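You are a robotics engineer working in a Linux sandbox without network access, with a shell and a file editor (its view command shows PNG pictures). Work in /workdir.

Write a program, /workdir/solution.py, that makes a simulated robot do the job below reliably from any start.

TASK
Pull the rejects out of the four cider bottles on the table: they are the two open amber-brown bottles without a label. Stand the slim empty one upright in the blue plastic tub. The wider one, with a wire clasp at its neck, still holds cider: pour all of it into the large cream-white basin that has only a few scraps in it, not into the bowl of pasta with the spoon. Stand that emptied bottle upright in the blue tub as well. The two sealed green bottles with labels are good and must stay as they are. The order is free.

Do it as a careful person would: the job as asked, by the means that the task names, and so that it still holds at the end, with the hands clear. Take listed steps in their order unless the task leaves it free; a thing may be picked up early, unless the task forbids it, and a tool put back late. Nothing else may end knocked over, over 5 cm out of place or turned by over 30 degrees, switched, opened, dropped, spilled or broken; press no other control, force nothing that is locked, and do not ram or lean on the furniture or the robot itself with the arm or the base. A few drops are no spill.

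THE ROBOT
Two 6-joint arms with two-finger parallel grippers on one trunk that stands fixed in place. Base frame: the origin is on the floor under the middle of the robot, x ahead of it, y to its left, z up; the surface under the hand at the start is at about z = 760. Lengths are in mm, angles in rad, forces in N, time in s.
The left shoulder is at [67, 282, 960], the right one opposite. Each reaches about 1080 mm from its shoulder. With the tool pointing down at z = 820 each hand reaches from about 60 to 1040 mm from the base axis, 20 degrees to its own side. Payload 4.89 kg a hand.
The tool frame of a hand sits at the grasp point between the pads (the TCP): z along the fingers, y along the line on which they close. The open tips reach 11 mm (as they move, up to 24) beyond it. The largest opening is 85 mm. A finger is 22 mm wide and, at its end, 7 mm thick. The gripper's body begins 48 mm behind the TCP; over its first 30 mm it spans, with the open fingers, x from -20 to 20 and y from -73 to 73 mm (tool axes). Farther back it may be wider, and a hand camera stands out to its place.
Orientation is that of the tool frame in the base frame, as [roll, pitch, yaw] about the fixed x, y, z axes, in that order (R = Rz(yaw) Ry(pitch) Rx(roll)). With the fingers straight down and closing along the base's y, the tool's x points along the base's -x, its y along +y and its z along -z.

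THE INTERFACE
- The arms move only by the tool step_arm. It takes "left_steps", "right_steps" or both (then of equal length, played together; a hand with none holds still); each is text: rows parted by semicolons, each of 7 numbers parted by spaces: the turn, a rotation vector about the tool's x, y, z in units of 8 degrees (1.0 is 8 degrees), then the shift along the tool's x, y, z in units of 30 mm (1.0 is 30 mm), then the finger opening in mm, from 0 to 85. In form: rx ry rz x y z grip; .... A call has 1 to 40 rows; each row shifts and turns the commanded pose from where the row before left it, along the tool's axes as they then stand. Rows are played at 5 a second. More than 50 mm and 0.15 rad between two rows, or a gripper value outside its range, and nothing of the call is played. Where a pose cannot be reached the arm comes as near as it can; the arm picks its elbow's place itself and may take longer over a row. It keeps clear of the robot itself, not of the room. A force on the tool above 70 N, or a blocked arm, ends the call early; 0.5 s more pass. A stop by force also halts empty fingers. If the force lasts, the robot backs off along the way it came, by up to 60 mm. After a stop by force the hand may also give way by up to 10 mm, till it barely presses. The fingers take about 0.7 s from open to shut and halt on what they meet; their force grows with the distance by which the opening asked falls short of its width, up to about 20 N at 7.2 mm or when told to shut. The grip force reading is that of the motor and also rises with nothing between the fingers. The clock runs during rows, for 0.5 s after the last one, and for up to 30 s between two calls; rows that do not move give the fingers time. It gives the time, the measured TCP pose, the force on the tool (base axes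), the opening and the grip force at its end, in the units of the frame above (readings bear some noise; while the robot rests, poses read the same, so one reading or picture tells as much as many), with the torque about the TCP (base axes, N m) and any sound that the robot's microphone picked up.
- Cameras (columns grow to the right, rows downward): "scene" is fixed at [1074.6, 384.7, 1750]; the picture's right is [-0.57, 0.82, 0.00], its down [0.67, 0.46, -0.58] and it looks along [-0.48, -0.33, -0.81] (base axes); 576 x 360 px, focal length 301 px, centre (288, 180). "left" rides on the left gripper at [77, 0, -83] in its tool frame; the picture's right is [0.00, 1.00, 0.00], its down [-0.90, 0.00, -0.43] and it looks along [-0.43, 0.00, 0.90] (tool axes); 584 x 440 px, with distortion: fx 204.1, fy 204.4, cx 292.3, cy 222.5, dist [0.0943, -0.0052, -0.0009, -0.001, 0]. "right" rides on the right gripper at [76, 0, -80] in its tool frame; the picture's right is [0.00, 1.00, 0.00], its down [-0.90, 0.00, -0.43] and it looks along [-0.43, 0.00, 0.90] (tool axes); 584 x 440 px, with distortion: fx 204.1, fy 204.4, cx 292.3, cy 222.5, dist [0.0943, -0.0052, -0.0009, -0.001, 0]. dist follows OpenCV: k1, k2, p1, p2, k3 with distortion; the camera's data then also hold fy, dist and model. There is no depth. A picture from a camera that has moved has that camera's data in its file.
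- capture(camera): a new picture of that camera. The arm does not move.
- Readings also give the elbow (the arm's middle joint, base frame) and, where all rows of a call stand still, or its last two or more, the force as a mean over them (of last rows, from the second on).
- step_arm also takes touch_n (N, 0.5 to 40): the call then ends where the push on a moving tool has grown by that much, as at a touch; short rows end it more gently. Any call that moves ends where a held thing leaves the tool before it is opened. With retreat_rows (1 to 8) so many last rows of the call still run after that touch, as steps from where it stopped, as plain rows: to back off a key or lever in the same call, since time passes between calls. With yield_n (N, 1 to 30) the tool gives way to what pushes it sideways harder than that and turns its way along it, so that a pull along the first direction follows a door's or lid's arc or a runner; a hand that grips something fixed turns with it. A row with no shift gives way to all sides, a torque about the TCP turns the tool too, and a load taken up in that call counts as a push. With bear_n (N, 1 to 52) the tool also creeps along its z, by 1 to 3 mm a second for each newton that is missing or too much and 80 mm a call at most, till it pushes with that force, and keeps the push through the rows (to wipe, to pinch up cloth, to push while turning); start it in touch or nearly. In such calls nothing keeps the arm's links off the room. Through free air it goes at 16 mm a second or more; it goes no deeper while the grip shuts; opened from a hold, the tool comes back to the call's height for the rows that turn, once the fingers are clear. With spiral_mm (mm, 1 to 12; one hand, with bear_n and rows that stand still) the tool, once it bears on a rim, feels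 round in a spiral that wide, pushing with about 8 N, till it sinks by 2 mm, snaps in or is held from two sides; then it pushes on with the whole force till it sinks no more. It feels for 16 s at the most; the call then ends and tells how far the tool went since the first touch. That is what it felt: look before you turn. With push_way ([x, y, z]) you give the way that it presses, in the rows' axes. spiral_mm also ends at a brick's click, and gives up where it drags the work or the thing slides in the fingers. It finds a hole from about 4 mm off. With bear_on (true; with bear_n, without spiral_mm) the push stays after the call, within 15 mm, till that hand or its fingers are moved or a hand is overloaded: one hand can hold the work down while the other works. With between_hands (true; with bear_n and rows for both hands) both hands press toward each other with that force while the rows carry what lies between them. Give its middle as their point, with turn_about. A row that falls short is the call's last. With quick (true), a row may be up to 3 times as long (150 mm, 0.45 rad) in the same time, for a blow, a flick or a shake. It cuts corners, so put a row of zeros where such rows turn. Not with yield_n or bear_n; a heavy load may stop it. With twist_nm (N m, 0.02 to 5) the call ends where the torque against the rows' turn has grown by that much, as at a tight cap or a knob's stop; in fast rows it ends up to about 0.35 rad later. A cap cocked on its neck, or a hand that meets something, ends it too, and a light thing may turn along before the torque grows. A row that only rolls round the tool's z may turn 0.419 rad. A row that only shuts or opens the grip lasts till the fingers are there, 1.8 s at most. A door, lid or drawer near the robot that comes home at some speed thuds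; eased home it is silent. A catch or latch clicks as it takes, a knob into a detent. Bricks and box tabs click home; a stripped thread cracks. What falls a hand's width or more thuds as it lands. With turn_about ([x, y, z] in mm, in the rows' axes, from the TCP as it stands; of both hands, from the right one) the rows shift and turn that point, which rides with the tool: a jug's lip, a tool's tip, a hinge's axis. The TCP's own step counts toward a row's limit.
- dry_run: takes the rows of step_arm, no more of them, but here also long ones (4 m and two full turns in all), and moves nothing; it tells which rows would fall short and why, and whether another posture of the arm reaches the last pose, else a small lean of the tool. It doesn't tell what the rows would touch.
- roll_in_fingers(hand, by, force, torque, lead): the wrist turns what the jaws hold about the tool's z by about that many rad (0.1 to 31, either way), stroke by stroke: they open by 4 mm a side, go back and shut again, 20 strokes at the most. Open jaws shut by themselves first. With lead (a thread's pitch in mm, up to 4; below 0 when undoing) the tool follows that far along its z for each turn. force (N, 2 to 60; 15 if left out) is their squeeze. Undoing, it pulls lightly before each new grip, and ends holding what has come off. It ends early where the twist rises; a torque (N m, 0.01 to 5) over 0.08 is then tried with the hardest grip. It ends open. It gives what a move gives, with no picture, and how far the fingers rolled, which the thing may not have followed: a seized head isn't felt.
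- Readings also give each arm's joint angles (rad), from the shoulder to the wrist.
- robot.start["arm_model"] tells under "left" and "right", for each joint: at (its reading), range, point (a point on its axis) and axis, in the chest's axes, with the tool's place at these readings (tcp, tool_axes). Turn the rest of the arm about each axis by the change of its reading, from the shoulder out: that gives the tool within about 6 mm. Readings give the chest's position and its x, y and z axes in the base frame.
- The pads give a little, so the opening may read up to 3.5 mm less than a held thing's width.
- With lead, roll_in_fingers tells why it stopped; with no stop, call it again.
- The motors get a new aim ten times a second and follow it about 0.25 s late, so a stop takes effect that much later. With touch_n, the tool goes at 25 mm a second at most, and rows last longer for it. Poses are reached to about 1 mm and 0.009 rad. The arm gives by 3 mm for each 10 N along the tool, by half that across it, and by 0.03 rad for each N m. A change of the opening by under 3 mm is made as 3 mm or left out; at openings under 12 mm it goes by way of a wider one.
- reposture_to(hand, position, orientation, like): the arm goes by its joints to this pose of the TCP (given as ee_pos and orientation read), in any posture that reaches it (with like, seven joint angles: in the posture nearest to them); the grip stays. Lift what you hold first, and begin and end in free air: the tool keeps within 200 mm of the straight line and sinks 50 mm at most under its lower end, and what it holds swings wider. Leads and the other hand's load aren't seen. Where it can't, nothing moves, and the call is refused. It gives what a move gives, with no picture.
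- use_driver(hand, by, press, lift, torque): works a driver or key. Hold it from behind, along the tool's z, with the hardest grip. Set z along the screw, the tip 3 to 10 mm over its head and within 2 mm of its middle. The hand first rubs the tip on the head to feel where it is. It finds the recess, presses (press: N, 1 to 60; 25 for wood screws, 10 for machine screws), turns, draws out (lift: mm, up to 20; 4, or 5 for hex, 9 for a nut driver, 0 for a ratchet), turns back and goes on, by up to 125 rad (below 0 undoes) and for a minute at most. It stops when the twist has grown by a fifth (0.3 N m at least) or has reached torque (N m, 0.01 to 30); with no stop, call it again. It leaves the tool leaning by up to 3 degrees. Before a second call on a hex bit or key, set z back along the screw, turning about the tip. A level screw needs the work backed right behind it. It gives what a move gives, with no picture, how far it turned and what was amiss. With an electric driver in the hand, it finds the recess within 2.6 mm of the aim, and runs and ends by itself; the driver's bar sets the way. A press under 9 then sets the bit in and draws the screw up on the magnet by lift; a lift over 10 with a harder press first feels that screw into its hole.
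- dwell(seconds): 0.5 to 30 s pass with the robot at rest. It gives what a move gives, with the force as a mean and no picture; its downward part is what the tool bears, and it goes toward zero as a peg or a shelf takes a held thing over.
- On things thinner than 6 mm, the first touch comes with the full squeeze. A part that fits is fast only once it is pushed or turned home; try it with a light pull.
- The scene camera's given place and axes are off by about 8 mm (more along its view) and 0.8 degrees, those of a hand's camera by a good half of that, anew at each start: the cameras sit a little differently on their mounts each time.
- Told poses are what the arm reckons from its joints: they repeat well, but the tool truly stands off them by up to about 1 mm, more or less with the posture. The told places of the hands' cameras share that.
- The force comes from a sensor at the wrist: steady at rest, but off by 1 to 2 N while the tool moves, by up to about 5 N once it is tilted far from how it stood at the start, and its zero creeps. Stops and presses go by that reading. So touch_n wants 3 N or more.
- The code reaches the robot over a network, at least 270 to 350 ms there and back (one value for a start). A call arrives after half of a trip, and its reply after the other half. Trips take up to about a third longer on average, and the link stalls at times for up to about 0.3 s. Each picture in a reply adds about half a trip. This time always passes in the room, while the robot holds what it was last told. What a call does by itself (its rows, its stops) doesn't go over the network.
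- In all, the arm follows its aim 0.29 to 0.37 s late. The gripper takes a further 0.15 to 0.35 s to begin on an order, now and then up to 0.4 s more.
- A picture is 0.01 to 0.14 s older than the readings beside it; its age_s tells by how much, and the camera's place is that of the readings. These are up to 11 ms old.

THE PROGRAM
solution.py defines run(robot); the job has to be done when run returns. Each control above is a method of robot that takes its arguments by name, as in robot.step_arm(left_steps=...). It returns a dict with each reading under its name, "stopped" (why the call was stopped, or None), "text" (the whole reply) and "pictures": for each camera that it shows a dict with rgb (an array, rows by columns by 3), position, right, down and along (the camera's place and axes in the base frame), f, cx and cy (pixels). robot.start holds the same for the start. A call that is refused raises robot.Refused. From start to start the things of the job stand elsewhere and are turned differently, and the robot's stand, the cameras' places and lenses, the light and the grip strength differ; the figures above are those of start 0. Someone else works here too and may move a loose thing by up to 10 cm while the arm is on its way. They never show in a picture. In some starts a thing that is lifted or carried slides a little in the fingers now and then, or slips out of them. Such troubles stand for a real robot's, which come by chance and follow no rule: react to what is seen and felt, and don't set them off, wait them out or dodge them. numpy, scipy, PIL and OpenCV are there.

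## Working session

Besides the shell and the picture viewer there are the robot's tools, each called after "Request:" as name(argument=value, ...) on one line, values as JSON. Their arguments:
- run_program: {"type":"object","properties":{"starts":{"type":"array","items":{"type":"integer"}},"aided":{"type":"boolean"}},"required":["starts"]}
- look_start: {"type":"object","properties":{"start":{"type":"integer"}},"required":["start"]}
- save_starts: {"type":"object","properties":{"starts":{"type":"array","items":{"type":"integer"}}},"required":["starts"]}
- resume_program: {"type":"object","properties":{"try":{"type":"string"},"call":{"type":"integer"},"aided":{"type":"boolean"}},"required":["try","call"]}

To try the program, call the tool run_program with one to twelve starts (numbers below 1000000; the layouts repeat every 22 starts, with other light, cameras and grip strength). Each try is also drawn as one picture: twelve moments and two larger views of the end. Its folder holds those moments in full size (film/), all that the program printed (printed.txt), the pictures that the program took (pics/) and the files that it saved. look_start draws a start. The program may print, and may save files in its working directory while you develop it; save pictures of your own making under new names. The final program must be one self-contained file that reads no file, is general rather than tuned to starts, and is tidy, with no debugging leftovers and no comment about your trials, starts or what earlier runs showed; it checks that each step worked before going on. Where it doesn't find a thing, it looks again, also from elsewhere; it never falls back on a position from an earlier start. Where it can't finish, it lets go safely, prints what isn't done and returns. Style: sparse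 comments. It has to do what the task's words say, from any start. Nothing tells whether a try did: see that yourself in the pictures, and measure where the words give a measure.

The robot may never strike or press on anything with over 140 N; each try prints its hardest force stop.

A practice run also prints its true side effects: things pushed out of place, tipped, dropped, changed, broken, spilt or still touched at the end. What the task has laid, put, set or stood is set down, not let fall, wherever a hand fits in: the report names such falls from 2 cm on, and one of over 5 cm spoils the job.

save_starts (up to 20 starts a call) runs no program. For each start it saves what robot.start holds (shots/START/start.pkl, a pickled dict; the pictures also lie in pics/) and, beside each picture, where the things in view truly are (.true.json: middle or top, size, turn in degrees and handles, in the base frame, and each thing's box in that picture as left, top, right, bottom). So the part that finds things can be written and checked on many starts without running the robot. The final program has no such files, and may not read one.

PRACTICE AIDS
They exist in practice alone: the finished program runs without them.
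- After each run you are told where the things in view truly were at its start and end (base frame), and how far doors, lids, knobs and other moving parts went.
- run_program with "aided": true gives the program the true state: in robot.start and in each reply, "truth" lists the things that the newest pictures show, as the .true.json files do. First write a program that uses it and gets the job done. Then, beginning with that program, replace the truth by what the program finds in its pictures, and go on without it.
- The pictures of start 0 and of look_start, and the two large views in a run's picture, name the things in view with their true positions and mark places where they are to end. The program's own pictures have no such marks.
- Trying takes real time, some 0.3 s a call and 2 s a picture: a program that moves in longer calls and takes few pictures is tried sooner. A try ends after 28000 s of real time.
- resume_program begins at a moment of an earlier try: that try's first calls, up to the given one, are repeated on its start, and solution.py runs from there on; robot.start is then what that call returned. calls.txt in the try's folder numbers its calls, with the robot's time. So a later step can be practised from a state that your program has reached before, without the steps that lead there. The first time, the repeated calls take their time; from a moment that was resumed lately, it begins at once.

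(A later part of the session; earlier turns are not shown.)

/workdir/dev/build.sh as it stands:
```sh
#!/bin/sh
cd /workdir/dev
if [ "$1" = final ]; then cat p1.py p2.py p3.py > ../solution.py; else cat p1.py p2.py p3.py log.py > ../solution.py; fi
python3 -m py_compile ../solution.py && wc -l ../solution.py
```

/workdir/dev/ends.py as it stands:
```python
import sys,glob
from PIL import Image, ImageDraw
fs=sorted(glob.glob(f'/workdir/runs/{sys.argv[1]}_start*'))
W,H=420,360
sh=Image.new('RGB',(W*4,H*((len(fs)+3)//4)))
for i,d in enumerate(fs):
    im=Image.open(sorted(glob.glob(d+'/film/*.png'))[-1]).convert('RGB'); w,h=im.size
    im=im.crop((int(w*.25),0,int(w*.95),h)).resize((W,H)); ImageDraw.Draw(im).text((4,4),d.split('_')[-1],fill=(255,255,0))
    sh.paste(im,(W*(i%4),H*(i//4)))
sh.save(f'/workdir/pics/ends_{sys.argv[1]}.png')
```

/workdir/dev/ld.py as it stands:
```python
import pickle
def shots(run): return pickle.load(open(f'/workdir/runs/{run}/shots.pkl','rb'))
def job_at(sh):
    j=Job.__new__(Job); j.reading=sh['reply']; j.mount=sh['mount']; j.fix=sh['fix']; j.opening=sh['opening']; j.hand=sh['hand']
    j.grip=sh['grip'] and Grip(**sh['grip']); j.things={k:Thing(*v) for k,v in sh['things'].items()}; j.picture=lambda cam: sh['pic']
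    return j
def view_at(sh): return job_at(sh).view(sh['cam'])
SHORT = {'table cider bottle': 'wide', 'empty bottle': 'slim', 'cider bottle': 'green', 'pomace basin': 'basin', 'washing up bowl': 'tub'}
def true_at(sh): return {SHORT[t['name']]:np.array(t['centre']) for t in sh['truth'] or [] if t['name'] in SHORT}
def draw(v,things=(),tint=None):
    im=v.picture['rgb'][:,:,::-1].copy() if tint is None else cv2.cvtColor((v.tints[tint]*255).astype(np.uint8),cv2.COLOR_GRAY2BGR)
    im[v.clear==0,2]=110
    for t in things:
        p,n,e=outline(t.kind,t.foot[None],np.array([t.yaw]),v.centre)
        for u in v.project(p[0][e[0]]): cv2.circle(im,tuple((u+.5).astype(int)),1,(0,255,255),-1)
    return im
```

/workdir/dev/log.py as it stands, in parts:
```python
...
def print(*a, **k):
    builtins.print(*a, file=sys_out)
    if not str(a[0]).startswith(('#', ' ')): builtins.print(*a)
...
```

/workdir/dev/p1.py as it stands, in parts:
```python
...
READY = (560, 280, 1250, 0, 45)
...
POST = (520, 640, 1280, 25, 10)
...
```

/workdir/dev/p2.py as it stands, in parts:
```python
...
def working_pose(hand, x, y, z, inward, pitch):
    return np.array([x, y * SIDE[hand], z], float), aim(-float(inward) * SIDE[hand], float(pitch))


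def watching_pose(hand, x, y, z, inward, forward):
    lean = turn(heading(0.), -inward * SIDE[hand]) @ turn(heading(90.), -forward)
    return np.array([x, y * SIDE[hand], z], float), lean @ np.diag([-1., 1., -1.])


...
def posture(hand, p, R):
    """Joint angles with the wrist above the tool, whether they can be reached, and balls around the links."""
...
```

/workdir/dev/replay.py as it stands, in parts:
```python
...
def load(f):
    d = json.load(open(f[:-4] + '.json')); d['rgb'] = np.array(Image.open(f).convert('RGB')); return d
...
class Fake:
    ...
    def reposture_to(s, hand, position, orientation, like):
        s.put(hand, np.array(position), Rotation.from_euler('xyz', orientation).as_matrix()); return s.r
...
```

Request:
save_starts(starts=[56,57,59,60,61,62,63,65,66,67,68,69,70,71,72,73,74,75,76,77])

```text
shots/56: start.pkl, pics/000_scene.true.json, pics/000_right.true.json, pics/000_left.true.json
shots/57: start.pkl, pics/000_scene.true.json, pics/000_right.true.json, pics/000_left.true.json
shots/59: start.pkl, pics/000_scene.true.json, pics/000_right.true.json, pics/000_left.true.json
shots/60: start.pkl, pics/000_scene.true.json, pics/000_right.true.json, pics/000_left.true.json
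shots/61: start.pkl, pics/000_scene.true.json, pics/000_right.true.json, pics/000_left.true.json
shots/62: start.pkl, pics/000_scene.true.json, pics/000_right.true.json, pics/000_left.true.json
shots/63: start.pkl, pics/000_scene.true.json, pics/000_right.true.json, pics/000_left.true.json
shots/65: start.pkl, pics/000_scene.true.json, pics/000_right.true.json, pics/000_left.true.json
shots/66: start.pkl, pics/000_scene.true.json, pics/000_right.true.json, pics/000_left.true.json
shots/67: start.pkl, pics/000_scene.true.json, pics/000_right.true.json, pics/000_left.true.json
shots/68: start.pkl, pics/000_scene.true.json, pics/000_right.true.json, pics/000_left.true.json
shots/69: start.pkl, pics/000_scene.true.json, pics/000_right.true.json, pics/000_left.true.json
shots/70: start.pkl, pics/000_scene.true.json, pics/000_right.true.json, pics/000_left.true.json
shots/71: start.pkl, pics/000_scene.true.json, pics/000_right.true.json, pics/000_left.true.json
shots/72: start.pkl, pics/000_scene.true.json, pics/000_right.true.json, pics/000_left.true.json
shots/73: start.pkl, pics/000_scene.true.json, pics/000_right.true.json, pics/000_left.true.json
shots/74: start.pkl, pics/000_scene.true.json, pics/000_right.true.json, pics/000_left.true.json
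shots/75: start.pkl, pics/000_scene.true.json, pics/000_right.true.json, pics/000_left.true.json
shots/76: start.pkl, pics/000_scene.true.json, pics/000_right.true.json, pics/000_left.true.json
shots/77: start.pkl, pics/000_scene.true.json, pics/000_right.true.json, pics/000_left.true.json
```

Request:
save_starts(starts=[79,80,81,83,84,85,86,87,88,89,90,91])

```text
shots/79: start.pkl, pics/000_scene.true.json, pics/000_right.true.json, pics/000_left.true.json
shots/80: start.pkl, pics/000_scene.true.json, pics/000_right.true.json, pics/000_left.true.json
shots/81: start.pkl, pics/000_scene.true.json, pics/000_right.true.json, pics/000_left.true.json
shots/83: start.pkl, pics/000_scene.true.json, pics/000_right.true.json, pics/000_left.true.json
shots/84: start.pkl, pics/000_scene.true.json, pics/000_right.true.json, pics/000_left.true.json
shots/85: start.pkl, pics/000_scene.true.json, pics/000_right.true.json, pics/000_left.true.json
shots/86: start.pkl, pics/000_scene.true.json, pics/000_right.true.json, pics/000_left.true.json
shots/87: start.pkl, pics/000_scene.true.json, pics/000_right.true.json, pics/000_left.true.json
shots/88: start.pkl, pics/000_scene.true.json, pics/000_right.true.json, pics/000_left.true.json
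shots/89: start.pkl, pics/000_scene.true.json, pics/000_right.true.json, pics/000_left.true.json
shots/90: start.pkl, pics/000_scene.true.json, pics/000_right.true.json, pics/000_left.true.json
shots/91: start.pkl, pics/000_scene.true.json, pics/000_right.true.json, pics/000_left.true.json
```

```bash
cd /workdir/dev; mkdir -p rp; ls ../runs | grep -E "^03[01]_" | xargs -P 2 -I{} sh -c 'timeout 280 python3 replay.py {} 9000 > rp/{}.txt 2>&1'; for f in rp/*.txt; do echo "$f looks=$(grep -c fits $f) $(grep -E "OUT|No longer|Trying|Error|not seen|\['" $f | grep -oE "OUT.*|No longer.*|Trying.*|.*Error.*|\['.*" | cut -c1-70 | tr '\n' '|') minsame_gr=$(grep -oE "same.*" $f | grep -oE "gr [-0-9.]+" | awk '{print $2}' | sort -n | head -1)"; done
```

```text
rp/030_start68.txt looks=11  minsame_gr=0.98
rp/030_start69.txt looks=11  minsame_gr=0.98
rp/030_start70.txt looks=16 Trying again: the wide bottle slid in the fingers|['tub', 'slim']| minsame_gr=0.95
rp/030_start71.txt looks=11  minsame_gr=0.98
rp/030_start72.txt looks=11  minsame_gr=0.98
rp/030_start73.txt looks=11  minsame_gr=0.98
rp/030_start74.txt looks=11  minsame_gr=0.94
rp/030_start75.txt looks=11  minsame_gr=0.96
rp/030_start76.txt looks=11  minsame_gr=0.99
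rp/030_start77.txt looks=11  minsame_gr=0.93
rp/030_start79.txt looks=11  minsame_gr=0.96
rp/030_start80.txt looks=11  minsame_gr=0.99
rp/031_start78.txt looks=6 OUT OF STEP ../runs/031_start78/pics/069_scene.png left| minsame_gr=0.90
rp/031_start81.txt looks=11  minsame_gr=0.96
rp/031_start82.txt looks=9 OUT OF STEP ../runs/031_start82/pics/081_scene.png right| minsame_gr=0.97
rp/031_start83.txt looks=11  minsame_gr=0.87
rp/031_start84.txt looks=26 Trying again: the slim bottle slid in the fingers|Trying again: the slim bottle slid in the fingers|Trying again: the slim bottle slid in the fingers| minsame_gr=0.97
rp/031_start85.txt looks=11  minsame_gr=0.98
rp/031_start86.txt looks=11  minsame_gr=0.98
rp/031_start87.txt looks=11  minsame_gr=0.99
rp/031_start88.txt looks=11  minsame_gr=0.98
rp/031_start89.txt looks=11  minsame_gr=0.99
rp/031_start90.txt looks=11  minsame_gr=0.97
rp/031_start91.txt looks=11  minsame_gr=0.96
```

```bash
cd /workdir; ls runs | tail -3; diff dev/p3.py dev/p3_030.py; sh dev/build.sh final; cp solution.py dev/final_033.py; for i in 1 2 3; do cp dev/p$i.py dev/p${i}_033.py; done; awk 'length>120{print FNR}' solution.py; grep -nE "open\(|pickle|truth" solution.py
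```

```text
031_start90
031_start91
032_start78
163,164d162
<         if thing.kind == 'green' and fit(thing, views) > SURE['green']:
<             return False
188c186
<                 if to_take or thing.kind == 'green':
---
>                 if to_take:
192,196d189
<     def disregard(self, kind):
<         """A bottle that the robot takes or sets down is no sign that things before or behind it have moved."""
<         for view in self.earlier:
<             view.mask_balls(bottle_balls(kind, self.things[kind].foot))
< 
203c196
<     def spot(self, name, views):
---
>     def spot(self, kind, views):
205,210c198,202
<         thing = self.things[name]
<         for middle, half in (self.search_area(thing), (TABLE_MIDDLE, TABLE_HALF)):
<             found = find(thing.kind, views, middle, half, self.neighbours(name))
<             if found.score > SURE[thing.kind]:
<                 self.things[name] = found
<                 found.foot[2] = TUB_FLOOR if in_tub(self.things, name) else TABLE
---
>         for middle, half in (self.search_area(self.things[kind]), (TABLE_MIDDLE, TABLE_HALF)):
>             found = find(kind, views, middle, half, self.neighbours(kind))
>             if found.score > SURE[kind]:
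>                 self.things[kind] = found
>                 found.foot[2] = TUB_FLOOR if in_tub(self.things, kind) else TABLE
214,215c206,207
<     def look_for(self, *names):
<         """Find bottles again, from more places until there is no doubt; forget rejects that stand nowhere."""
---
>     def look_for(self, *kinds):
>         """Find bottles again, from more places until there is no doubt; forget those that stand nowhere."""
218c210
<         self.unsure.update(name for name in names if name in self.things)
---
>         self.unsure.update(kind for kind in kinds if kind in self.things)
222c214
<             self.unsure = {name for name in sorted(self.unsure) if not self.spot(name, views)}
---
>             self.unsure = {kind for kind in sorted(self.unsure) if not self.spot(kind, views)}
225,227c217,219
<         for name in self.unsure & set(GRIPS):
<             print(f'The {name} bottle is not seen standing anywhere.')
<             del self.things[name]
---
>         for kind in self.unsure:
>             print(f'The {kind} bottle is not seen standing anywhere.')
>             del self.things[kind]
243d234
<         self.disregard(kind)
330,331c321,322
<         self.things[grip.kind], self.grip = Thing(grip.kind, spot), None
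<         self.disregard(grip.kind)
---
>         self.things[grip.kind] = Thing(grip.kind, spot)
>         self.grip = None
1124 ../solution.py
```

Request:
run_program(starts=[92,93,94,95,96,97,98,99,100,101,102,104], aided=false)

```text
start 92: the program ran to its end; ended at 219 s after 78 calls; force stops 0; side effects: none; picture: runs/037_start92/film.png
truly, at the start (base frame, mm): empty bottle middle [876.0, 83.0, 879.0], turned 53.0 degrees; washing up bowl middle [609.0, 152.0, 808.0], turned -179.0 degrees; table cider bottle middle [944.0, 338.0, 885.0], turned -90.0 degrees; pomace basin middle [620.0, -246.0, 811.0], turned -80.0 degrees; cider bottle middle [899.0, 226.0, 908.0], turned -114.0 degrees; cider bottle middle [920.0, -100.0, 908.0], turned -90.0 degrees; check place mat middle [636.0, 183.0, 762.0], its own corners [[489.0, 412.0, 762.0], [491.0, -29.0, 762.0], [777.0, -40.0, 763.0], [775.0, 402.0, 762.0]], 100% lying open; table fork middle [591.0, 388.0, 768.0], turned -85.0 degrees
truly, at the end (base frame, mm): empty bottle middle [555.0, 152.0, 886.0], turned 71.0 degrees; washing up bowl middle [612.0, 152.0, 807.0], turned -179.0 degrees; table cider bottle middle [661.0, 153.0, 891.0], turned -72.0 degrees; pomace basin middle [620.0, -246.0, 811.0], turned -80.0 degrees; cider bottle middle [899.0, 226.0, 908.0], turned -114.0 degrees; cider bottle middle [920.0, -100.0, 908.0], turned -90.0 degrees; table cider bottle wire bail middle [661.0, 153.0, 1019.0], turned to 0.0 degrees (shut 0.0, open 105.0)
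truly, parts that move: table cider bottle wire bail turns from 0 (shut) to 105 (open) degrees: 0 at the start, 0 to 0 on the way, 0 at the end
Done.

start 93: the program ran to its end; ended at 236 s after 89 calls; force stops 0; side effects: none; picture: runs/037_start93/film.png
truly, at the start (base frame, mm): empty bottle middle [875.0, -48.0, 879.0], turned 99.0 degrees; washing up bowl middle [588.0, 91.0, 807.0], turned 66.0 degrees; table cider bottle middle [944.0, 288.0, 885.0], turned -90.0 degrees; pomace basin middle [624.0, -353.0, 811.0], turned 179.0 degrees; cider bottle middle [851.0, 174.0, 908.0], turned -107.0 degrees; cider bottle middle [920.0, -150.0, 908.0], turned -90.0 degrees; table fork middle [591.0, 338.0, 768.0], turned -85.0 degrees; check place mat middle [636.0, 133.0, 762.0], its own corners [[489.0, 362.0, 762.0], [491.0, -79.0, 762.0], [777.0, -90.0, 763.0], [775.0, 352.0, 762.0]], 100% lying open
truly, at the end (base frame, mm): empty bottle middle [607.0, 139.0, 885.0], turned 99.0 degrees; washing up bowl middle [587.0, 86.0, 807.0], turned 67.0 degrees; table cider bottle middle [564.0, 46.0, 891.0], turned -123.0 degrees; pomace basin middle [624.0, -353.0, 811.0], turned 179.0 degrees; cider bottle middle [851.0, 174.0, 908.0], turned -107.0 degrees; cider bottle middle [920.0, -150.0, 908.0], turned -90.0 degrees; table cider bottle wire bail middle [565.0, 46.0, 1019.0], turned to 0.0 degrees (shut 0.0, open 105.0)
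truly, parts that move: table cider bottle wire bail turns from 0 (shut) to 105 (open) degrees: 0 at the start, 0 to 0 on the way, 0 at the end
Trying again: there is no room to take the wide bottle
Done.

start 94: the program ran to its end; ended at 254 s after 105 calls; force stops 0; side effects: none; picture: runs/037_start94/film.png
truly, at the start (base frame, mm): empty bottle middle [853.0, -177.0, 879.0], turned -98.0 degrees; washing up bowl middle [616.0, 81.0, 807.0], turned -10.0 degrees; table cider bottle middle [944.0, 238.0, 885.0], turned -90.0 degrees; pomace basin middle [626.0, -338.0, 811.0], turned 12.0 degrees; cider bottle middle [890.0, 60.0, 908.0], turned 133.0 degrees; cider bottle middle [951.0, -155.0, 908.0], turned 168.0 degrees; table fork middle [591.0, 288.0, 768.0], turned -85.0 degrees; side plate middle [614.0, 408.0, 770.0], turned 123.0 degrees; check place mat middle [636.0, 83.0, 761.0], its own corners [[489.0, 312.0, 762.0], [491.0, -129.0, 762.0], [777.0, -140.0, 763.0], [775.0, 302.0, 762.0]], 100% lying open
truly, at the end (base frame, mm): empty bottle middle [567.0, 92.0, 885.0], turned -100.0 degrees; washing up bowl middle [620.0, 81.0, 807.0], turned -10.0 degrees; table cider bottle middle [666.0, 73.0, 891.0], turned -127.0 degrees; pomace basin middle [626.0, -338.0, 811.0], turned 12.0 degrees; cider bottle middle [890.0, 60.0, 908.0], turned 133.0 degrees; cider bottle middle [951.0, -155.0, 908.0], turned 168.0 degrees; table cider bottle wire bail middle [666.0, 74.0, 1019.0], turned to 0.0 degrees (shut 0.0, open 105.0); check place mat middle [636.0, 83.0, 761.0], its own corners [[489.0, 312.0, 762.0], [491.0, -129.0, 762.0], [777.0, -140.0, 763.0], [775.0, 302.0, 762.0]], 100% lying open
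truly, parts that move: table cider bottle wire bail turns from 0 (shut) to 105 (open) degrees: 0 at the start, 0 to 0 on the way, 0 at the end
Trying again: the wide bottle is not in the fingers
Done.

start 95: the program ran to its end; ended at 204 s after 79 calls; force stops 0; side effects: none; picture: runs/037_start95/film.png
truly, at the start (base frame, mm): empty bottle middle [875.0, 91.0, 879.0], turned -96.0 degrees; washing up bowl middle [629.0, 118.0, 807.0], turned 85.0 degrees; table cider bottle middle [944.0, 338.0, 885.0], turned -90.0 degrees; pomace basin middle [610.0, -210.0, 811.0], turned -90.0 degrees; cider bottle middle [838.0, 225.0, 908.0], turned 75.0 degrees; cider bottle middle [949.0, -63.0, 908.0], turned 164.0 degrees
truly, at the end (base frame, mm): empty bottle middle [629.0, 168.0, 885.0], turned -92.0 degrees; washing up bowl middle [629.0, 114.0, 807.0], turned 85.0 degrees; table cider bottle middle [620.0, 69.0, 891.0], turned -113.0 degrees; pomace basin middle [610.0, -210.0, 811.0], turned -90.0 degrees; cider bottle middle [838.0, 225.0, 908.0], turned 75.0 degrees; cider bottle middle [949.0, -63.0, 908.0], turned 164.0 degrees; table cider bottle wire bail middle [620.0, 69.0, 1019.0], turned to 0.0 degrees (shut 0.0, open 105.0)
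truly, parts that move: table cider bottle wire bail turns from 0 (shut) to 105 (open) degrees: 0 at the start, 0 to 0 on the way, 0 at the end
Done.

start 96: the program ran to its end; ended at 208 s after 78 calls; force stops 0; side effects: none; picture: runs/037_start96/film.png
truly, at the start (base frame, mm): empty bottle middle [900.0, 19.0, 879.0], turned 60.0 degrees; washing up bowl middle [654.0, -27.0, 808.0], turned -95.0 degrees; table cider bottle middle [1090.0, 460.0, 885.0], turned 136.0 degrees; pomace basin middle [620.0, -344.0, 811.0], turned -176.0 degrees; cider bottle middle [862.0, 177.0, 908.0], turned -23.0 degrees; cider bottle middle [860.0, -100.0, 908.0], turned 30.0 degrees; check place mat middle [635.0, 133.0, 762.0], its own corners [[490.0, 363.0, 762.0], [494.0, -79.0, 762.0], [767.0, -91.0, 763.0], [776.0, 351.0, 762.0]], 100% lying open; table fork middle [591.0, 338.0, 768.0], turned -85.0 degrees
truly, at the end (base frame, mm): empty bottle middle [651.0, -76.0, 887.0], turned 78.0 degrees; washing up bowl middle [654.0, -28.0, 808.0], turned -95.0 degrees; table cider bottle middle [653.0, 25.0, 891.0], turned 110.0 degrees; pomace basin middle [620.0, -344.0, 811.0], turned -176.0 degrees; cider bottle middle [862.0, 177.0, 908.0], turned -23.0 degrees; cider bottle middle [860.0, -100.0, 908.0], turned 30.0 degrees; table cider bottle wire bail middle [653.0, 25.0, 1019.0], turned to 0.0 degrees (shut 0.0, open 105.0)
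truly, parts that move: table cider bottle wire bail turns from 0 (shut) to 105 (open) degrees: 0 at the start, 0 to 0 on the way, 0 at the end
Done.

start 97: the program ran to its end; ended at 201 s after 78 calls; force stops 0; side effects: none; picture: runs/037_start97/film.png
truly, at the start (base frame, mm): empty bottle middle [860.0, -20.0, 879.0], turned -90.0 degrees; washing up bowl middle [631.0, 79.0, 807.0], turned 83.0 degrees; table cider bottle middle [944.0, 288.0, 885.0], turned -90.0 degrees; pomace basin middle [590.0, -259.0, 811.0], turned -98.0 degrees; cider bottle middle [845.0, 76.0, 908.0], turned -160.0 degrees; cider bottle middle [873.0, -103.0, 908.0], turned -87.0 degrees; table fork middle [591.0, 338.0, 768.0], turned -85.0 degrees; table cider bottle wire bail middle [944.0, 288.0, 1013.0], turned to 0.0 degrees (shut 0.0, open 105.0)
truly, at the end (base frame, mm): empty bottle middle [623.0, 28.0, 885.0], turned -98.0 degrees; washing up bowl middle [633.0, 84.0, 807.0], turned 82.0 degrees; table cider bottle middle [631.0, 135.0, 891.0], turned -135.0 degrees; pomace basin middle [590.0, -259.0, 811.0], turned -98.0 degrees; cider bottle middle [845.0, 76.0, 908.0], turned -160.0 degrees; cider bottle middle [873.0, -103.0, 908.0], turned -87.0 degrees; table cider bottle wire bail middle [631.0, 135.0, 1019.0], turned to 0.0 degrees (shut 0.0, open 105.0)
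truly, parts that move: table cider bottle wire bail turns from 0 (shut) to 105 (open) degrees: 0 at the start, 0 to 0 on the way, 0 at the end
Done.

start 98: the program ran to its end; ended at 242 s after 81 calls; force stops 0; side effects: none; picture: runs/037_start98/film.png
truly, at the start (base frame, mm): empty bottle middle [833.0, 33.0, 879.0], turned -11.0 degrees; washing up bowl middle [613.0, 137.0, 808.0], turned -5.0 degrees; table cider bottle middle [1072.0, 450.0, 885.0], turned -92.0 degrees; pomace basin middle [639.0, -323.0, 811.0], turned -14.0 degrees; cider bottle middle [910.0, 120.0, 908.0], turned -90.0 degrees; cider bottle middle [859.0, -109.0, 908.0], turned -174.0 degrees
truly, at the end (base frame, mm): empty bottle middle [664.0, 126.0, 885.0], turned 49.0 degrees; washing up bowl middle [609.0, 137.0, 807.0], turned -5.0 degrees; table cider bottle middle [560.0, 139.0, 892.0], turned -108.0 degrees; pomace basin middle [639.0, -323.0, 811.0], turned -14.0 degrees; cider bottle middle [910.0, 120.0, 908.0], turned -90.0 degrees; cider bottle middle [859.0, -109.0, 908.0], turned -174.0 degrees; table cider bottle wire bail middle [560.0, 139.0, 1019.0], turned to -0.0 degrees (shut 0.0, open 105.0)
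truly, parts that move: table cider bottle wire bail turns from 0 (shut) to 105 (open) degrees: 0 at the start, 0 to 0 on the way, -0 at the end
Done.

start 99: the program ran to its end; ended at 235 s after 91 calls; force stops 0; side effects: none; picture: runs/037_start99/film.png
truly, at the start (base frame, mm): empty bottle middle [966.0, 32.0, 879.0], turned -174.0 degrees; washing up bowl middle [645.0, 161.0, 808.0], turned -8.0 degrees; table cider bottle middle [994.0, 288.0, 885.0], turned -90.0 degrees; pomace basin middle [679.0, -288.0, 811.0], turned 99.0 degrees; cider bottle middle [948.0, 144.0, 908.0], turned -23.0 degrees; cider bottle middle [979.0, -108.0, 908.0], turned 25.0 degrees; table fork middle [641.0, 338.0, 768.0], turned -85.0 degrees; check place mat middle [686.0, 134.0, 762.0], its own corners [[539.0, 363.0, 762.0], [541.0, -79.0, 762.0], [827.0, -89.0, 763.0], [825.0, 353.0, 762.0]], 100% lying open; side plate middle [664.0, 458.0, 770.0], turned 123.0 degrees
truly, at the end (base frame, mm): empty bottle middle [596.0, 171.0, 886.0], turned 167.0 degrees; washing up bowl middle [650.0, 161.0, 807.0], turned -7.0 degrees; table cider bottle middle [700.0, 154.0, 891.0], turned -110.0 degrees; pomace basin middle [679.0, -288.0, 811.0], turned 99.0 degrees; cider bottle middle [948.0, 144.0, 908.0], turned -23.0 degrees; cider bottle middle [979.0, -108.0, 908.0], turned 25.0 degrees; table cider bottle wire bail middle [701.0, 154.0, 1019.0], turned to 0.0 degrees (shut 0.0, open 105.0)
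truly, parts that move: table cider bottle wire bail turns from 0 (shut) to 105 (open) degrees: 0 at the start, 0 to 0 on the way, 0 at the end
Trying again: it found no way there; nothing moved
Done.

start 100: the program ran to its end; ended at 220 s after 78 calls; force stops 0; side effects: none; picture: runs/037_start100/film.png
truly, at the start (base frame, mm): empty bottle middle [912.0, -38.0, 879.0], turned 175.0 degrees; washing up bowl middle [676.0, -15.0, 807.0], turned -4.0 degrees; table cider bottle middle [994.0, 238.0, 885.0], turned -90.0 degrees; pomace basin middle [678.0, -411.0, 811.0], turned 11.0 degrees; cider bottle middle [936.0, 77.0, 908.0], turned -28.0 degrees; cider bottle middle [932.0, -163.0, 908.0], turned -179.0 degrees
truly, at the end (base frame, mm): empty bottle middle [624.0, -17.0, 885.0], turned 178.0 degrees; washing up bowl middle [678.0, -15.0, 807.0], turned -4.0 degrees; table cider bottle middle [726.0, -23.0, 891.0], turned -109.0 degrees; pomace basin middle [678.0, -411.0, 811.0], turned 11.0 degrees; cider bottle middle [936.0, 77.0, 908.0], turned -28.0 degrees; cider bottle middle [932.0, -163.0, 908.0], turned -179.0 degrees; table cider bottle wire bail middle [726.0, -22.0, 1019.0], turned to 0.0 degrees (shut 0.0, open 105.0)
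truly, parts that move: table cider bottle wire bail turns from 0 (shut) to 105 (open) degrees: 0 at the start, 0 to 0 on the way, 0 at the end
Done.

start 101: the program ran to its end; ended at 207 s after 78 calls; force stops 0; side effects: none; picture: runs/037_start101/film.png
truly, at the start (base frame, mm): empty bottle middle [879.0, -1.0, 879.0], turned -174.0 degrees; washing up bowl middle [648.0, 79.0, 807.0], turned -78.0 degrees; table cider bottle middle [1106.0, 463.0, 885.0], turned -162.0 degrees; pomace basin middle [659.0, -246.0, 811.0], turned 5.0 degrees; cider bottle middle [928.0, 108.0, 908.0], turned -10.0 degrees; cider bottle middle [900.0, -120.0, 908.0], turned -171.0 degrees
truly, at the end (base frame, mm): empty bottle middle [636.0, 129.0, 885.0], turned -162.0 degrees; washing up bowl middle [649.0, 75.0, 807.0], turned -79.0 degrees; table cider bottle middle [655.0, 30.0, 891.0], turned 162.0 degrees; pomace basin middle [659.0, -246.0, 811.0], turned 5.0 degrees; cider bottle middle [928.0, 108.0, 908.0], turned -10.0 degrees; cider bottle middle [900.0, -120.0, 908.0], turned -171.0 degrees; table cider bottle wire bail middle [655.0, 30.0, 1019.0], turned to 0.0 degrees (shut 0.0, open 105.0)
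truly, parts that move: table cider bottle wire bail turns from 0 (shut) to 105 (open) degrees: 0 at the start, 0 to 0.1 on the way, 0 at the end
Done.

start 102: the program ran to its end; ended at 209 s after 78 calls; force stops 0; side effects: none; picture: runs/037_start102/film.png
truly, at the start (base frame, mm): empty bottle middle [890.0, -59.0, 879.0], turned 142.0 degrees; washing up bowl middle [590.0, 9.0, 807.0], turned 95.0 degrees; table cider bottle middle [1055.0, 408.0, 885.0], turned 74.0 degrees; pomace basin middle [599.0, -398.0, 811.0], turned -31.0 degrees; cider bottle middle [880.0, 119.0, 908.0], turned 11.0 degrees; cider bottle middle [920.0, -200.0, 908.0], turned -90.0 degrees; table fork middle [591.0, 288.0, 768.0], turned -85.0 degrees; check place mat middle [636.0, 83.0, 761.0], its own corners [[489.0, 313.0, 762.0], [491.0, -129.0, 762.0], [777.0, -140.0, 763.0], [775.0, 302.0, 762.0]], 100% lying open; side plate middle [614.0, 408.0, 770.0], turned 123.0 degrees
truly, at the end (base frame, mm): empty bottle middle [588.0, 58.0, 885.0], turned 138.0 degrees; washing up bowl middle [590.0, 6.0, 807.0], turned 95.0 degrees; table cider bottle middle [596.0, -41.0, 891.0], turned 35.0 degrees; pomace basin middle [599.0, -398.0, 811.0], turned -31.0 degrees; cider bottle middle [880.0, 119.0, 908.0], turned 11.0 degrees; cider bottle middle [920.0, -200.0, 908.0], turned -90.0 degrees; table cider bottle wire bail middle [596.0, -41.0, 1019.0], turned to 0.0 degrees (shut 0.0, open 105.0); check place mat middle [636.0, 83.0, 761.0], its own corners [[489.0, 313.0, 762.0], [491.0, -129.0, 762.0], [777.0, -140.0, 763.0], [775.0, 302.0, 762.0]], 100% lying open
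truly, parts that move: table cider bottle wire bail turns from 0 (shut) to 105 (open) degrees: 0 at the start, 0 to 0 on the way, 0 at the end
Done.

start 104: the program ran to its end; ended at 223 s after 78 calls; force stops 0; side effects: none; picture: runs/037_start104/film.png
truly, at the start (base frame, mm): empty bottle middle [915.0, -51.0, 879.0], turned 164.0 degrees; washing up bowl middle [620.0, 10.0, 807.0], turned 168.0 degrees; table cider bottle middle [1077.0, 398.0, 885.0], turned -152.0 degrees; pomace basin middle [637.0, -447.0, 811.0], turned -176.0 degrees; cider bottle middle [867.0, 132.0, 908.0], turned 91.0 degrees; cider bottle middle [920.0, -200.0, 908.0], turned -90.0 degrees; table fork middle [591.0, 288.0, 768.0], turned -85.0 degrees; side plate middle [614.0, 408.0, 770.0], turned 123.0 degrees; serving spoon middle [860.0, 326.0, 825.0], turned 6.0 degrees; check place mat middle [636.0, 84.0, 762.0], its own corners [[489.0, 312.0, 762.0], [493.0, -130.0, 762.0], [778.0, -135.0, 763.0], [775.0, 301.0, 762.0]], 100% lying open; table cider bottle stopper middle [830.0, 230.0, 771.0], turned -90.0 degrees
truly, at the end (base frame, mm): empty bottle middle [572.0, 22.0, 885.0], turned 164.0 degrees; washing up bowl middle [627.0, 8.0, 807.0], turned 168.0 degrees; table cider bottle middle [674.0, -1.0, 892.0], turned 178.0 degrees; pomace basin middle [637.0, -447.0, 811.0], turned -176.0 degrees; cider bottle middle [867.0, 132.0, 908.0], turned 91.0 degrees; cider bottle middle [920.0, -200.0, 908.0], turned -90.0 degrees; table cider bottle wire bail middle [671.0, -1.0, 1020.0], turned to -0.0 degrees (shut 0.0, open 105.0); check place mat middle [636.0, 84.0, 762.0], its own corners [[489.0, 312.0, 762.0], [493.0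, -130.0, 762.0], [778.0, -135.0, 763.0], [775.0, 301.0, 762.0]], 100% lying open
truly, parts that move: table cider bottle wire bail turns from 0 (shut) to 105 (open) degrees: 0 at the start, 0 to 0.1 on the way, -0 at the end
Done.
```

Request:
save_starts(starts=[93,94,99])

```text
shots/93: start.pkl, pics/000_scene.true.json, pics/000_right.true.json, pics/000_left.true.json
shots/94: start.pkl, pics/000_scene.true.json, pics/000_right.true.json, pics/000_left.true.json
shots/99: start.pkl, pics/000_scene.true.json, pics/000_right.true.json, pics/000_left.true.json
```

```bash
cd /workdir/dev; python3 ends.py 037; python3 replay.py 037_start93 45 | cut -c1-200; echo; for s in 94 99; do echo == $s; awk '{print $1,$2,$4,$5,$6}' ../runs/037_start$s/calls.txt | grep -v capture | tr '\n' ';' | cut -c1-1500; echo; done; python3 replay.py 037_start99 900 | cut -c1-200
```

```text
   things basin(620,-350 0.68) pasta(869,465 0.55) tub(585,94 0.85) spoon(837,458 0.37) green 1(847,176 0.45) green 2(914,-144 0.40) slim(869,-45 0.69) wide(924,272 0.38)
Trying again: there is no room to take the wide bottle
s/017_left.png fits ba 0.74 pa 0.47 tu 0.75 sp 0.30 gr 0.42 gr 0.28 sl 0.64 wi 0.27 | same ba 0.99 pa 1.00 tu 0.99 gr 1.00 gr 1.00 sl 1.00 wi 0.99 []
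s/021_left.png fits ba 0.70 pa 0.50 tu 0.75 sp 0.41 gr 0.39 gr 0.29 sl 0.62 wi 0.13 | same ba 0.98 pa 1.00 tu 0.99 gr 0.99 gr 0.99 sl 1.00 wi 0.99 []
   things basin(620,-350 0.68) pasta(869,465 0.55) tub(585,94 0.85) spoon(837,458 0.37) green 1(847,176 0.45) green 2(914,-144 0.40) slim(869,-45 0.69) wide(938,291 0.43)
s/029_left.png fits ba 0.78 pa 0.39 tu 0.70 sp 0.44 gr 0.37 gr 0.34 sl 0.62 wi 0.41 | same ba 1.00 pa 1.00 tu 0.99 gr 0.99 gr 1.00 sl 1.00 wi 1.00 []
s/033_left.png fits ba 0.81 pa 0.31 tu 0.69 sp 0.45 gr 0.43 gr 0.28 sl 0.64 wi 0.37 | same ba 1.00 pa 1.00 tu 1.00 gr 1.00 gr 1.00 sl 1.00 wi 1.00 []
s/037_left.png fits ba 0.81 pa 0.28 tu 0.69 sp 0.17 gr 0.43 gr 0.28 sl 0.64 wi 0.25 | same ba 1.00 pa 0.99 tu 0.99 gr 0.98 gr 1.00 sl 1.00 wi 0.99 []

== 94
1 2.4 step_arm  ;3 7.0 step_arm  ;5 12.1 reposture_to  ;7 15.5 step_arm  ;10 38.5 step_arm  ;14 42.0 step_arm  ;18 45.3 step_arm  ;22 48.0 step_arm  ;23 53.1 step_arm  ;24 55.4 step_arm  ;25 57.6 step_arm  ;26 59.4 step_arm  ;27 63.5 step_arm  ;31 69.5 step_arm  ;35 74.3 step_arm  ;37 82.0 step_arm  ;41 85.7 step_arm  ;45 88.9 step_arm  ;49 91.5 step_arm  ;50 96.6 step_arm  ;51 99.1 step_arm  ;52 102.2 step_arm  ;54 114.5 step_arm  ;55 116.0 step_arm  ;58 118.4 dwell  ;59 122.3 step_arm  ;62 132.3 step_arm  ;63 141.2 step_arm  ;64 144.0 dwell  ;65 146.3 dwell  ;66 148.6 dwell  ;67 156.7 step_arm  ;68 158.1 dwell  ;69 176.7 step_arm  ;72 187.2 step_arm  ;73 189.0 step_arm  ;74 191.3 step_arm  ;75 193.4 step_arm  ;76 198.2 step_arm  ;80 202.0 step_arm  ;84 205.4 step_arm  ;88 208.1 step_arm  ;89 213.2 step_arm  ;90 215.1 step_arm  ;91 218.2 step_arm  ;93 227.6 step_arm  ;96 238.4 step_arm  ;97 240.1 step_arm  ;98 242.4 step_arm  ;99 244.5 step_arm  ;100 248.0 step_arm  ;104 252.9 step_arm  ;

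== 99
1 2.7 step_arm  ;3 7.4 step_arm  ;5 12.7 reposture_to  ;7 16.3 step_arm  ;10 40.6 step_arm  ;14 44.4 step_arm  ;18 48.0 step_arm  ;22 50.8 step_arm  ;23 56.0 step_arm  ;24 58.8 step_arm  ;25 62.0 step_arm  ;27 73.6 step_arm  ;28 75.8 step_arm  ;31 78.3 dwell  ;32 82.3 step_arm  ;35 92.4 step_arm  ;36 101.3 step_arm  ;37 104.2 dwell  ;38 106.5 dwell  ;39 108.8 dwell  ;40 116.8 step_arm  ;41 118.2 dwell  ;42 137.1 step_arm  ;45 148.3 step_arm  ;46 150.2 step_arm  ;47 152.7 step_arm  ;48 154.9 step_arm  ;49 161.0 step_arm  ;50 162.7 step_arm  ;51 163.9 step_arm  ;55 167.3 step_arm  ;59 172.3 step_arm  ;61 177.7 step_arm  ;65 181.3 step_arm  ;69 185.0 step_arm  ;73 187.7 step_arm  ;74 192.9 step_arm  ;75 194.7 step_arm  ;76 197.9 step_arm  ;78 207.8 step_arm  ;81 218.9 step_arm  ;82 220.9 step_arm  ;83 223.4 step_arm  ;84 225.7 step_arm  ;85 229.2 step_arm  ;89 234.2 step_arm  ;

   things basin(678,-285 0.71) pasta(922,455 0.56) tub(645,161 0.85) spoon(901,452 0.58) green 1(943,144 0.46) green 2(979,-104 0.35) slim(964,34 0.68) wide(993,287 0.53)
s/016_left.png fits ba 0.63 pa 0.26 tu 0.61 sp 0.29 gr 0.34 gr 0.38 sl 0.60 wi 0.40 | same ba 0.99 pa 1.00 tu 0.98 gr 0.98 gr 1.00 sl 1.00 wi 1.00 []
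s/020_left.png fits ba 0.67 pa 0.21 tu 0.61 sp 0.23 gr 0.38 gr 0.31 sl 0.51 wi 0.39 | same ba 1.00 pa 1.00 tu 1.00 gr 1.00 gr 1.00 sl 1.00 wi 1.00 []
s/024_left.png fits ba 0.68 pa 0.16 tu 0.61 sp 0.10 gr 0.37 gr 0.31 sl 0.53 wi 0.35 | same ba 1.00 pa 1.00 tu 0.99 gr 0.99 gr 1.00 sl 1.00 wi 1.00 []
/036_right.png fits ba 0.56 pa 0.34 tu 0.56 sp 0.10 gr 0.30 gr 0.30 sl 0.54 wi 0.01 | same ba 0.99 pa 0.99 tu 0.98 gr 0.98 gr 1.00 sl 1.00 []
/041_right.png fits ba 0.56 pa 0.32 tu 0.57 sp 0.08 gr 0.33 gr 0.32 sl 0.55 wi 0.01 | same ba 1.00 pa 1.00 tu 1.00 gr 1.00 gr 1.00 sl 1.00 []
/056_right.png fits ba 0.64 pa 0.33 tu 0.60 sp 0.12 gr 0.31 gr 0.31 sl 0.54 wi 0.01 | same ba 0.95 pa 1.00 tu 0.98 gr 1.00 gr 1.00 sl 1.00 []
OUT OF STEP ../runs/037_start99/pics/068_right.png left
```

View /workdir/pics/ends_037.png

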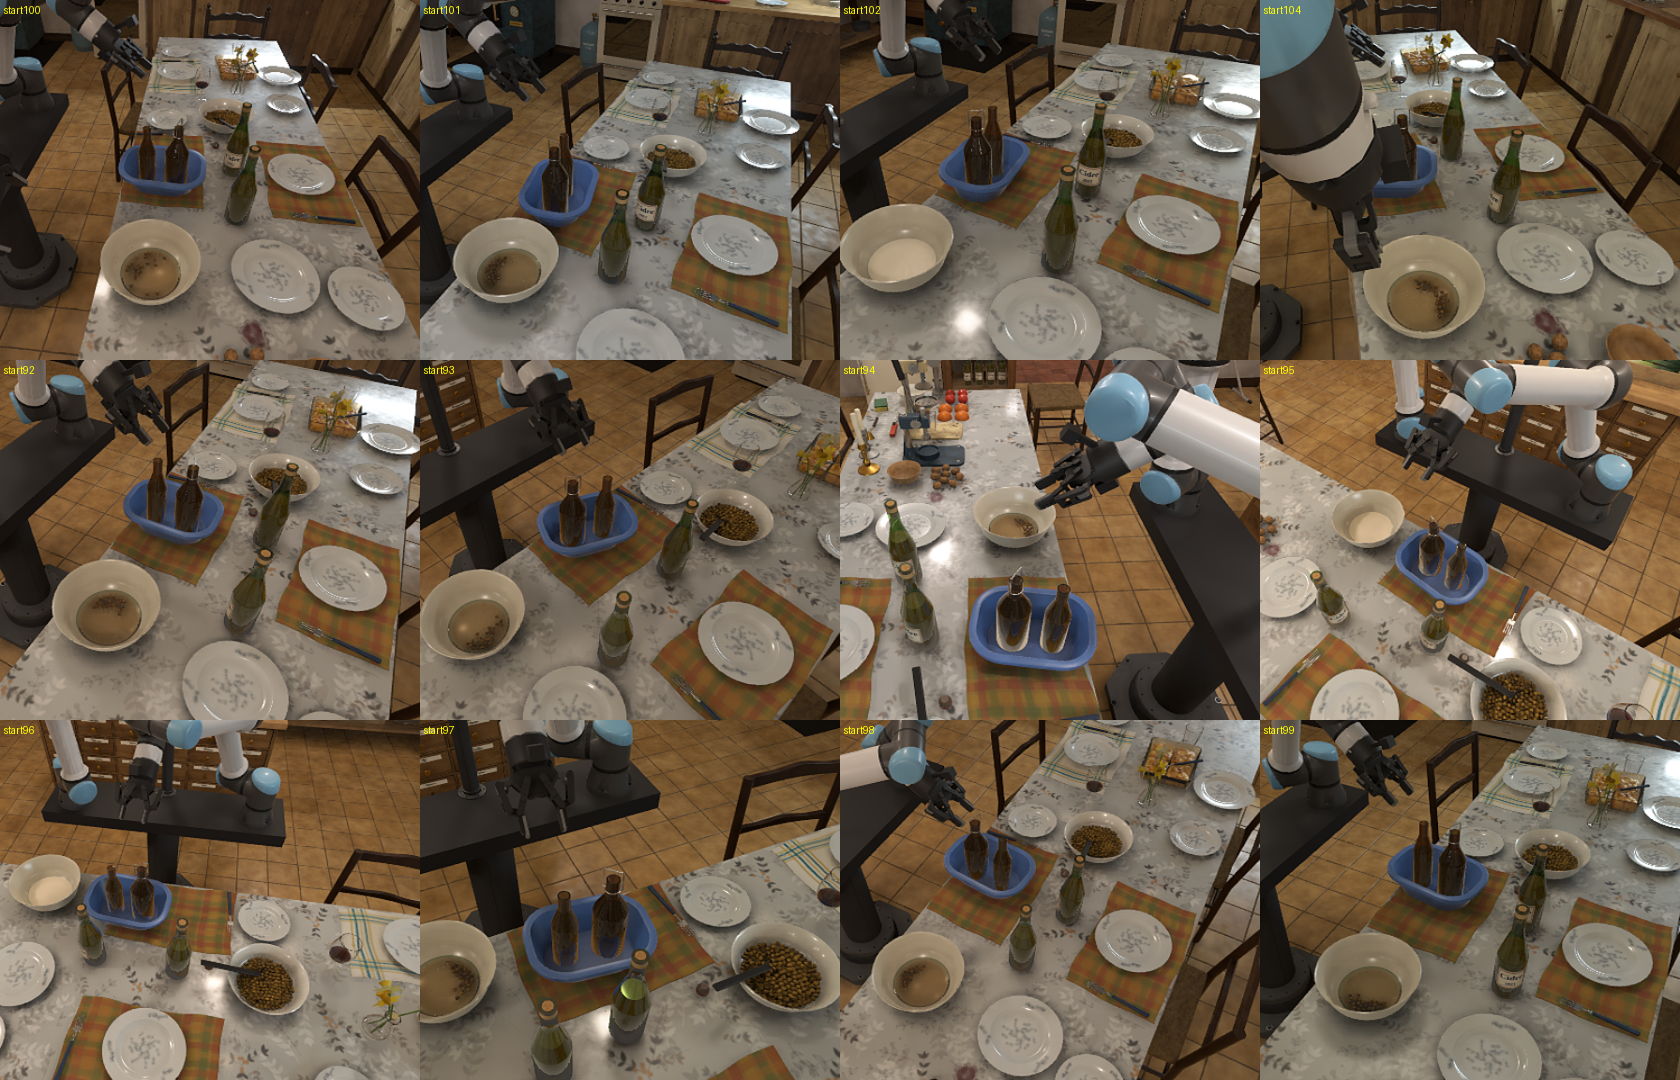

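```bash
cd /workdir/dev; python3 - <<'E'
import pickle,glob
for s in (99,76,82,83,98,0,10,16,17,11,77):
    try: d=pickle.load(open(f'../shots/{s}/start.pkl','rb'))
    except Exception as e: continue
    print(s,d['left_ee_pos'],d['left_joint angles'],d['right_ee_pos'],d['right_joint angles'])
E
cat p1.py p2.py p3.py > ../solution.py; cat >> ../solution.py <<'E'


def run(robot):
    r = robot.start
    print(r['left_ee_pos'], r['left_orientation'], r['left_joint angles'], r['right_joint angles'])
    def attempt(tag, hand, pose, like):
        try:
            kw = dict(like=[float(q) for q in like]) if like is not None else {}
            r = robot.reposture_to(hand=hand, position=pose[0].tolist(), orientation=Rotation.from_matrix(pose[1]).as_euler('xyz').tolist(), **kw)
            print(tag, 'ok', r['time'], r[hand + '_ee_pos'], r[hand + '_joint angles']); return True
        except robot.Refused as e:
            print(tag, 'refused', e); return False
    import pickle
    like0 = pickle.load(open('/workdir/shots/99/start.pkl', 'rb'))['left_joint angles']
    post = watching_pose('left', *POST); ready = working_pose('left', *READY)
    back = posture('left', ready[0][None], ready[1][None])[0][0]
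    for tag, pose, like in (('same', post, like0), ('same again', post, like0), ('mirror', post, r['right_joint angles']), ('none', post, None),
                            ('mid', watching_pose('left', 560, 280, 1250, 0, 35), like0), ('mid2', watching_pose('left', 560, 400, 1280, 0, 10), like0)):
        if attempt(tag, 'left', pose, like):
            attempt('  back', 'left', ready, back)
E
```

```text
99 [537.9, 267.4, 1142.5] [0.038, -0.021, 0.0, 1.592, 1.573, 1.571, 0.038] [456.4, -129.7, 1187.1] [0.358, -0.04, 0.0, 1.497, 1.459, 1.573, 0.354]
76 [460.9, 319.2, 1222.9] [-0.084, -0.215, 0.0, 1.555, 1.34, 1.571, -0.084] [459.2, -119.5, 1202.5] [0.374, -0.014, 0.0, 1.433, 1.417, 1.571, 0.374]
82 [508.1, 236.4, 1155.4] [0.108, -0.063, 0.0, 1.599, 1.538, 1.571, 0.108] [497.8, -257.5, 1185.9] [0.065, -0.099, 0.0, 1.555, 1.456, 1.571, 0.065]
83 [599.2, 279.9, 1155.5] [0.01, 0.115, 0.0, 1.415, 1.532, 1.571, 0.01] [430.5, -198.9, 1240.8] [0.222, -0.161, 0.0, 1.464, 1.304, 1.571, 0.223]
0 [468.3, 307.5, 1236.3] [-0.052, -0.183, 0.0, 1.496, 1.314, 1.571, -0.052] [532.0, -176.7, 1149.6] [0.22, 0.052, 0.0, 1.501, 1.552, 1.571, 0.222]
10 [601.3, 396.9, 1159.4] [-0.208, 0.079, 0.0, 1.447, 1.525, 1.571, -0.208] [537.4, -159.0, 1172.0] [0.251, 0.087, 0.0, 1.407, 1.492, 1.571, 0.251]
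16 [536.3, 162.5, 1160.3] [0.244, 0.077, 0.0, 1.447, 1.524, 1.571, 0.244] [506.3, -240.1, 1171.3] [0.101, -0.066, 0.0, 1.564, 1.496, 1.571, 0.101]
17 [506.8, 240.2, 1196.3] [0.101, -0.061, 0.0, 1.494, 1.435, 1.571, 0.098] [501.4, -250.4, 1166.6] [0.08, -0.089, 0.0, 1.593, 1.506, 1.571, 0.08]
11 [504.6, 243.6, 1216.5] [0.093, -0.061, 0.0, 1.442, 1.381, 1.569, 0.093] [517.7, -214.3, 1159.9] [0.152, -0.019, 0.0, 1.546, 1.527, 1.571, 0.15]
77 [467.4, 309.4, 1173.3] [-0.059, -0.213, 0.0, 1.681, 1.468, 1.571, -0.059] [451.5, -144.8, 1222.1] [0.33, -0.058, 0.0, 1.422, 1.365, 1.573, 0.333]
```

Request:
resume_program(try="037_start99", call=49)

```text
start 99: the program ran to its end; ended at 215 s after 12 calls; force stops 0; side effects: none; picture: runs/039_start99/film.png
truly, at the start (base frame, mm): empty bottle middle [966.0, 32.0, 879.0], turned -174.0 degrees; washing up bowl middle [645.0, 161.0, 808.0], turned -8.0 degrees; table cider bottle middle [994.0, 288.0, 885.0], turned -90.0 degrees; pomace basin middle [679.0, -288.0, 811.0], turned 99.0 degrees; cider bottle middle [948.0, 144.0, 908.0], turned -23.0 degrees; cider bottle middle [979.0, -108.0, 908.0], turned 25.0 degrees; table fork middle [641.0, 338.0, 768.0], turned -85.0 degrees; check place mat middle [686.0, 134.0, 762.0], its own corners [[539.0, 363.0, 762.0], [541.0, -79.0, 762.0], [827.0, -89.0, 763.0], [825.0, 353.0, 762.0]], 100% lying open; side plate middle [664.0, 458.0, 770.0], turned 123.0 degrees
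truly, at the end (base frame, mm): empty bottle middle [966.0, 32.0, 879.0], turned -174.0 degrees; washing up bowl middle [645.0, 161.0, 808.0], turned -8.0 degrees; table cider bottle middle [694.0, 154.0, 891.0], turned -110.0 degrees; pomace basin middle [679.0, -288.0, 811.0], turned 99.0 degrees; cider bottle middle [948.0, 144.0, 908.0], turned -23.0 degrees; cider bottle middle [979.0, -108.0, 908.0], turned 25.0 degrees; table cider bottle wire bail middle [695.0, 154.0, 1019.0], turned to 0.0 degrees (shut 0.0, open 105.0)
truly, parts that move: table cider bottle wire bail turns from 0 (shut) to 105 (open) degrees: 0 at the start, 0 to 0 on the way, 0 at the end
[559.7, 280.3, 1249.3] [3.138, -0.787, 0.009] [0.019, 0.058, 0.0, 1.237, -1.059, -1.587, 0.019] [-0.909, 0.108, 0.0, 1.108, 0.974, 1.168, -0.925]
same ok 165.3 [520.0, 640.5, 1280.3] [-0.913, 0.108, 0.0, 1.103, 0.967, 1.168, -0.925]
  back ok 169.5 [559.7, 279.7, 1249.8] [0.017, 0.059, 0.0, 1.236, -1.063, -1.58, 0.012]
same again ok 173.8 [519.9, 640.1, 1280.1] [-0.911, 0.11, 0.0, 1.101, 0.963, 1.169, -0.92]
  back ok 178.1 [560.2, 279.7, 1249.9] [0.017, 0.058, 0.0, 1.237, -1.059, -1.581, 0.009]
mirror ok 182.4 [520.4, 640.5, 1279.8] [-0.913, 0.11, 0.0, 1.101, 0.963, 1.166, -0.927]
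  back ok 186.7 [559.9, 279.9, 1250.1] [0.016, 0.058, 0.0, 1.236, -1.063, -1.578, 0.009]
none ok 191.0 [520.3, 640.2, 1280.1] [-0.911, 0.108, 0.0, 1.103, 0.967, 1.166, -0.92]
  back ok 195.3 [560.0, 279.8, 1249.8] [0.017, 0.058, 0.0, 1.236, -1.061, -1.583, 0.016]
mid ok 200.2 [560.5, 280.1, 1250.0] [0.016, -0.26, 0.0, 1.778, 2.128, 1.581, 0.017]
  back ok 205.3 [560.1, 280.1, 1250.2] [0.017, 0.059, 0.0, 1.234, -1.063, -1.581, 0.014]
mid2 ok 210.0 [560.2, 400.3, 1280.1] [-0.257, -0.08, 0.0, 1.346, 1.435, 1.522, -0.255]
  back ok 214.7 [559.7, 280.0, 1250.1] [0.016, 0.058, 0.0, 1.234, -1.066, -1.578, 0.012]
```

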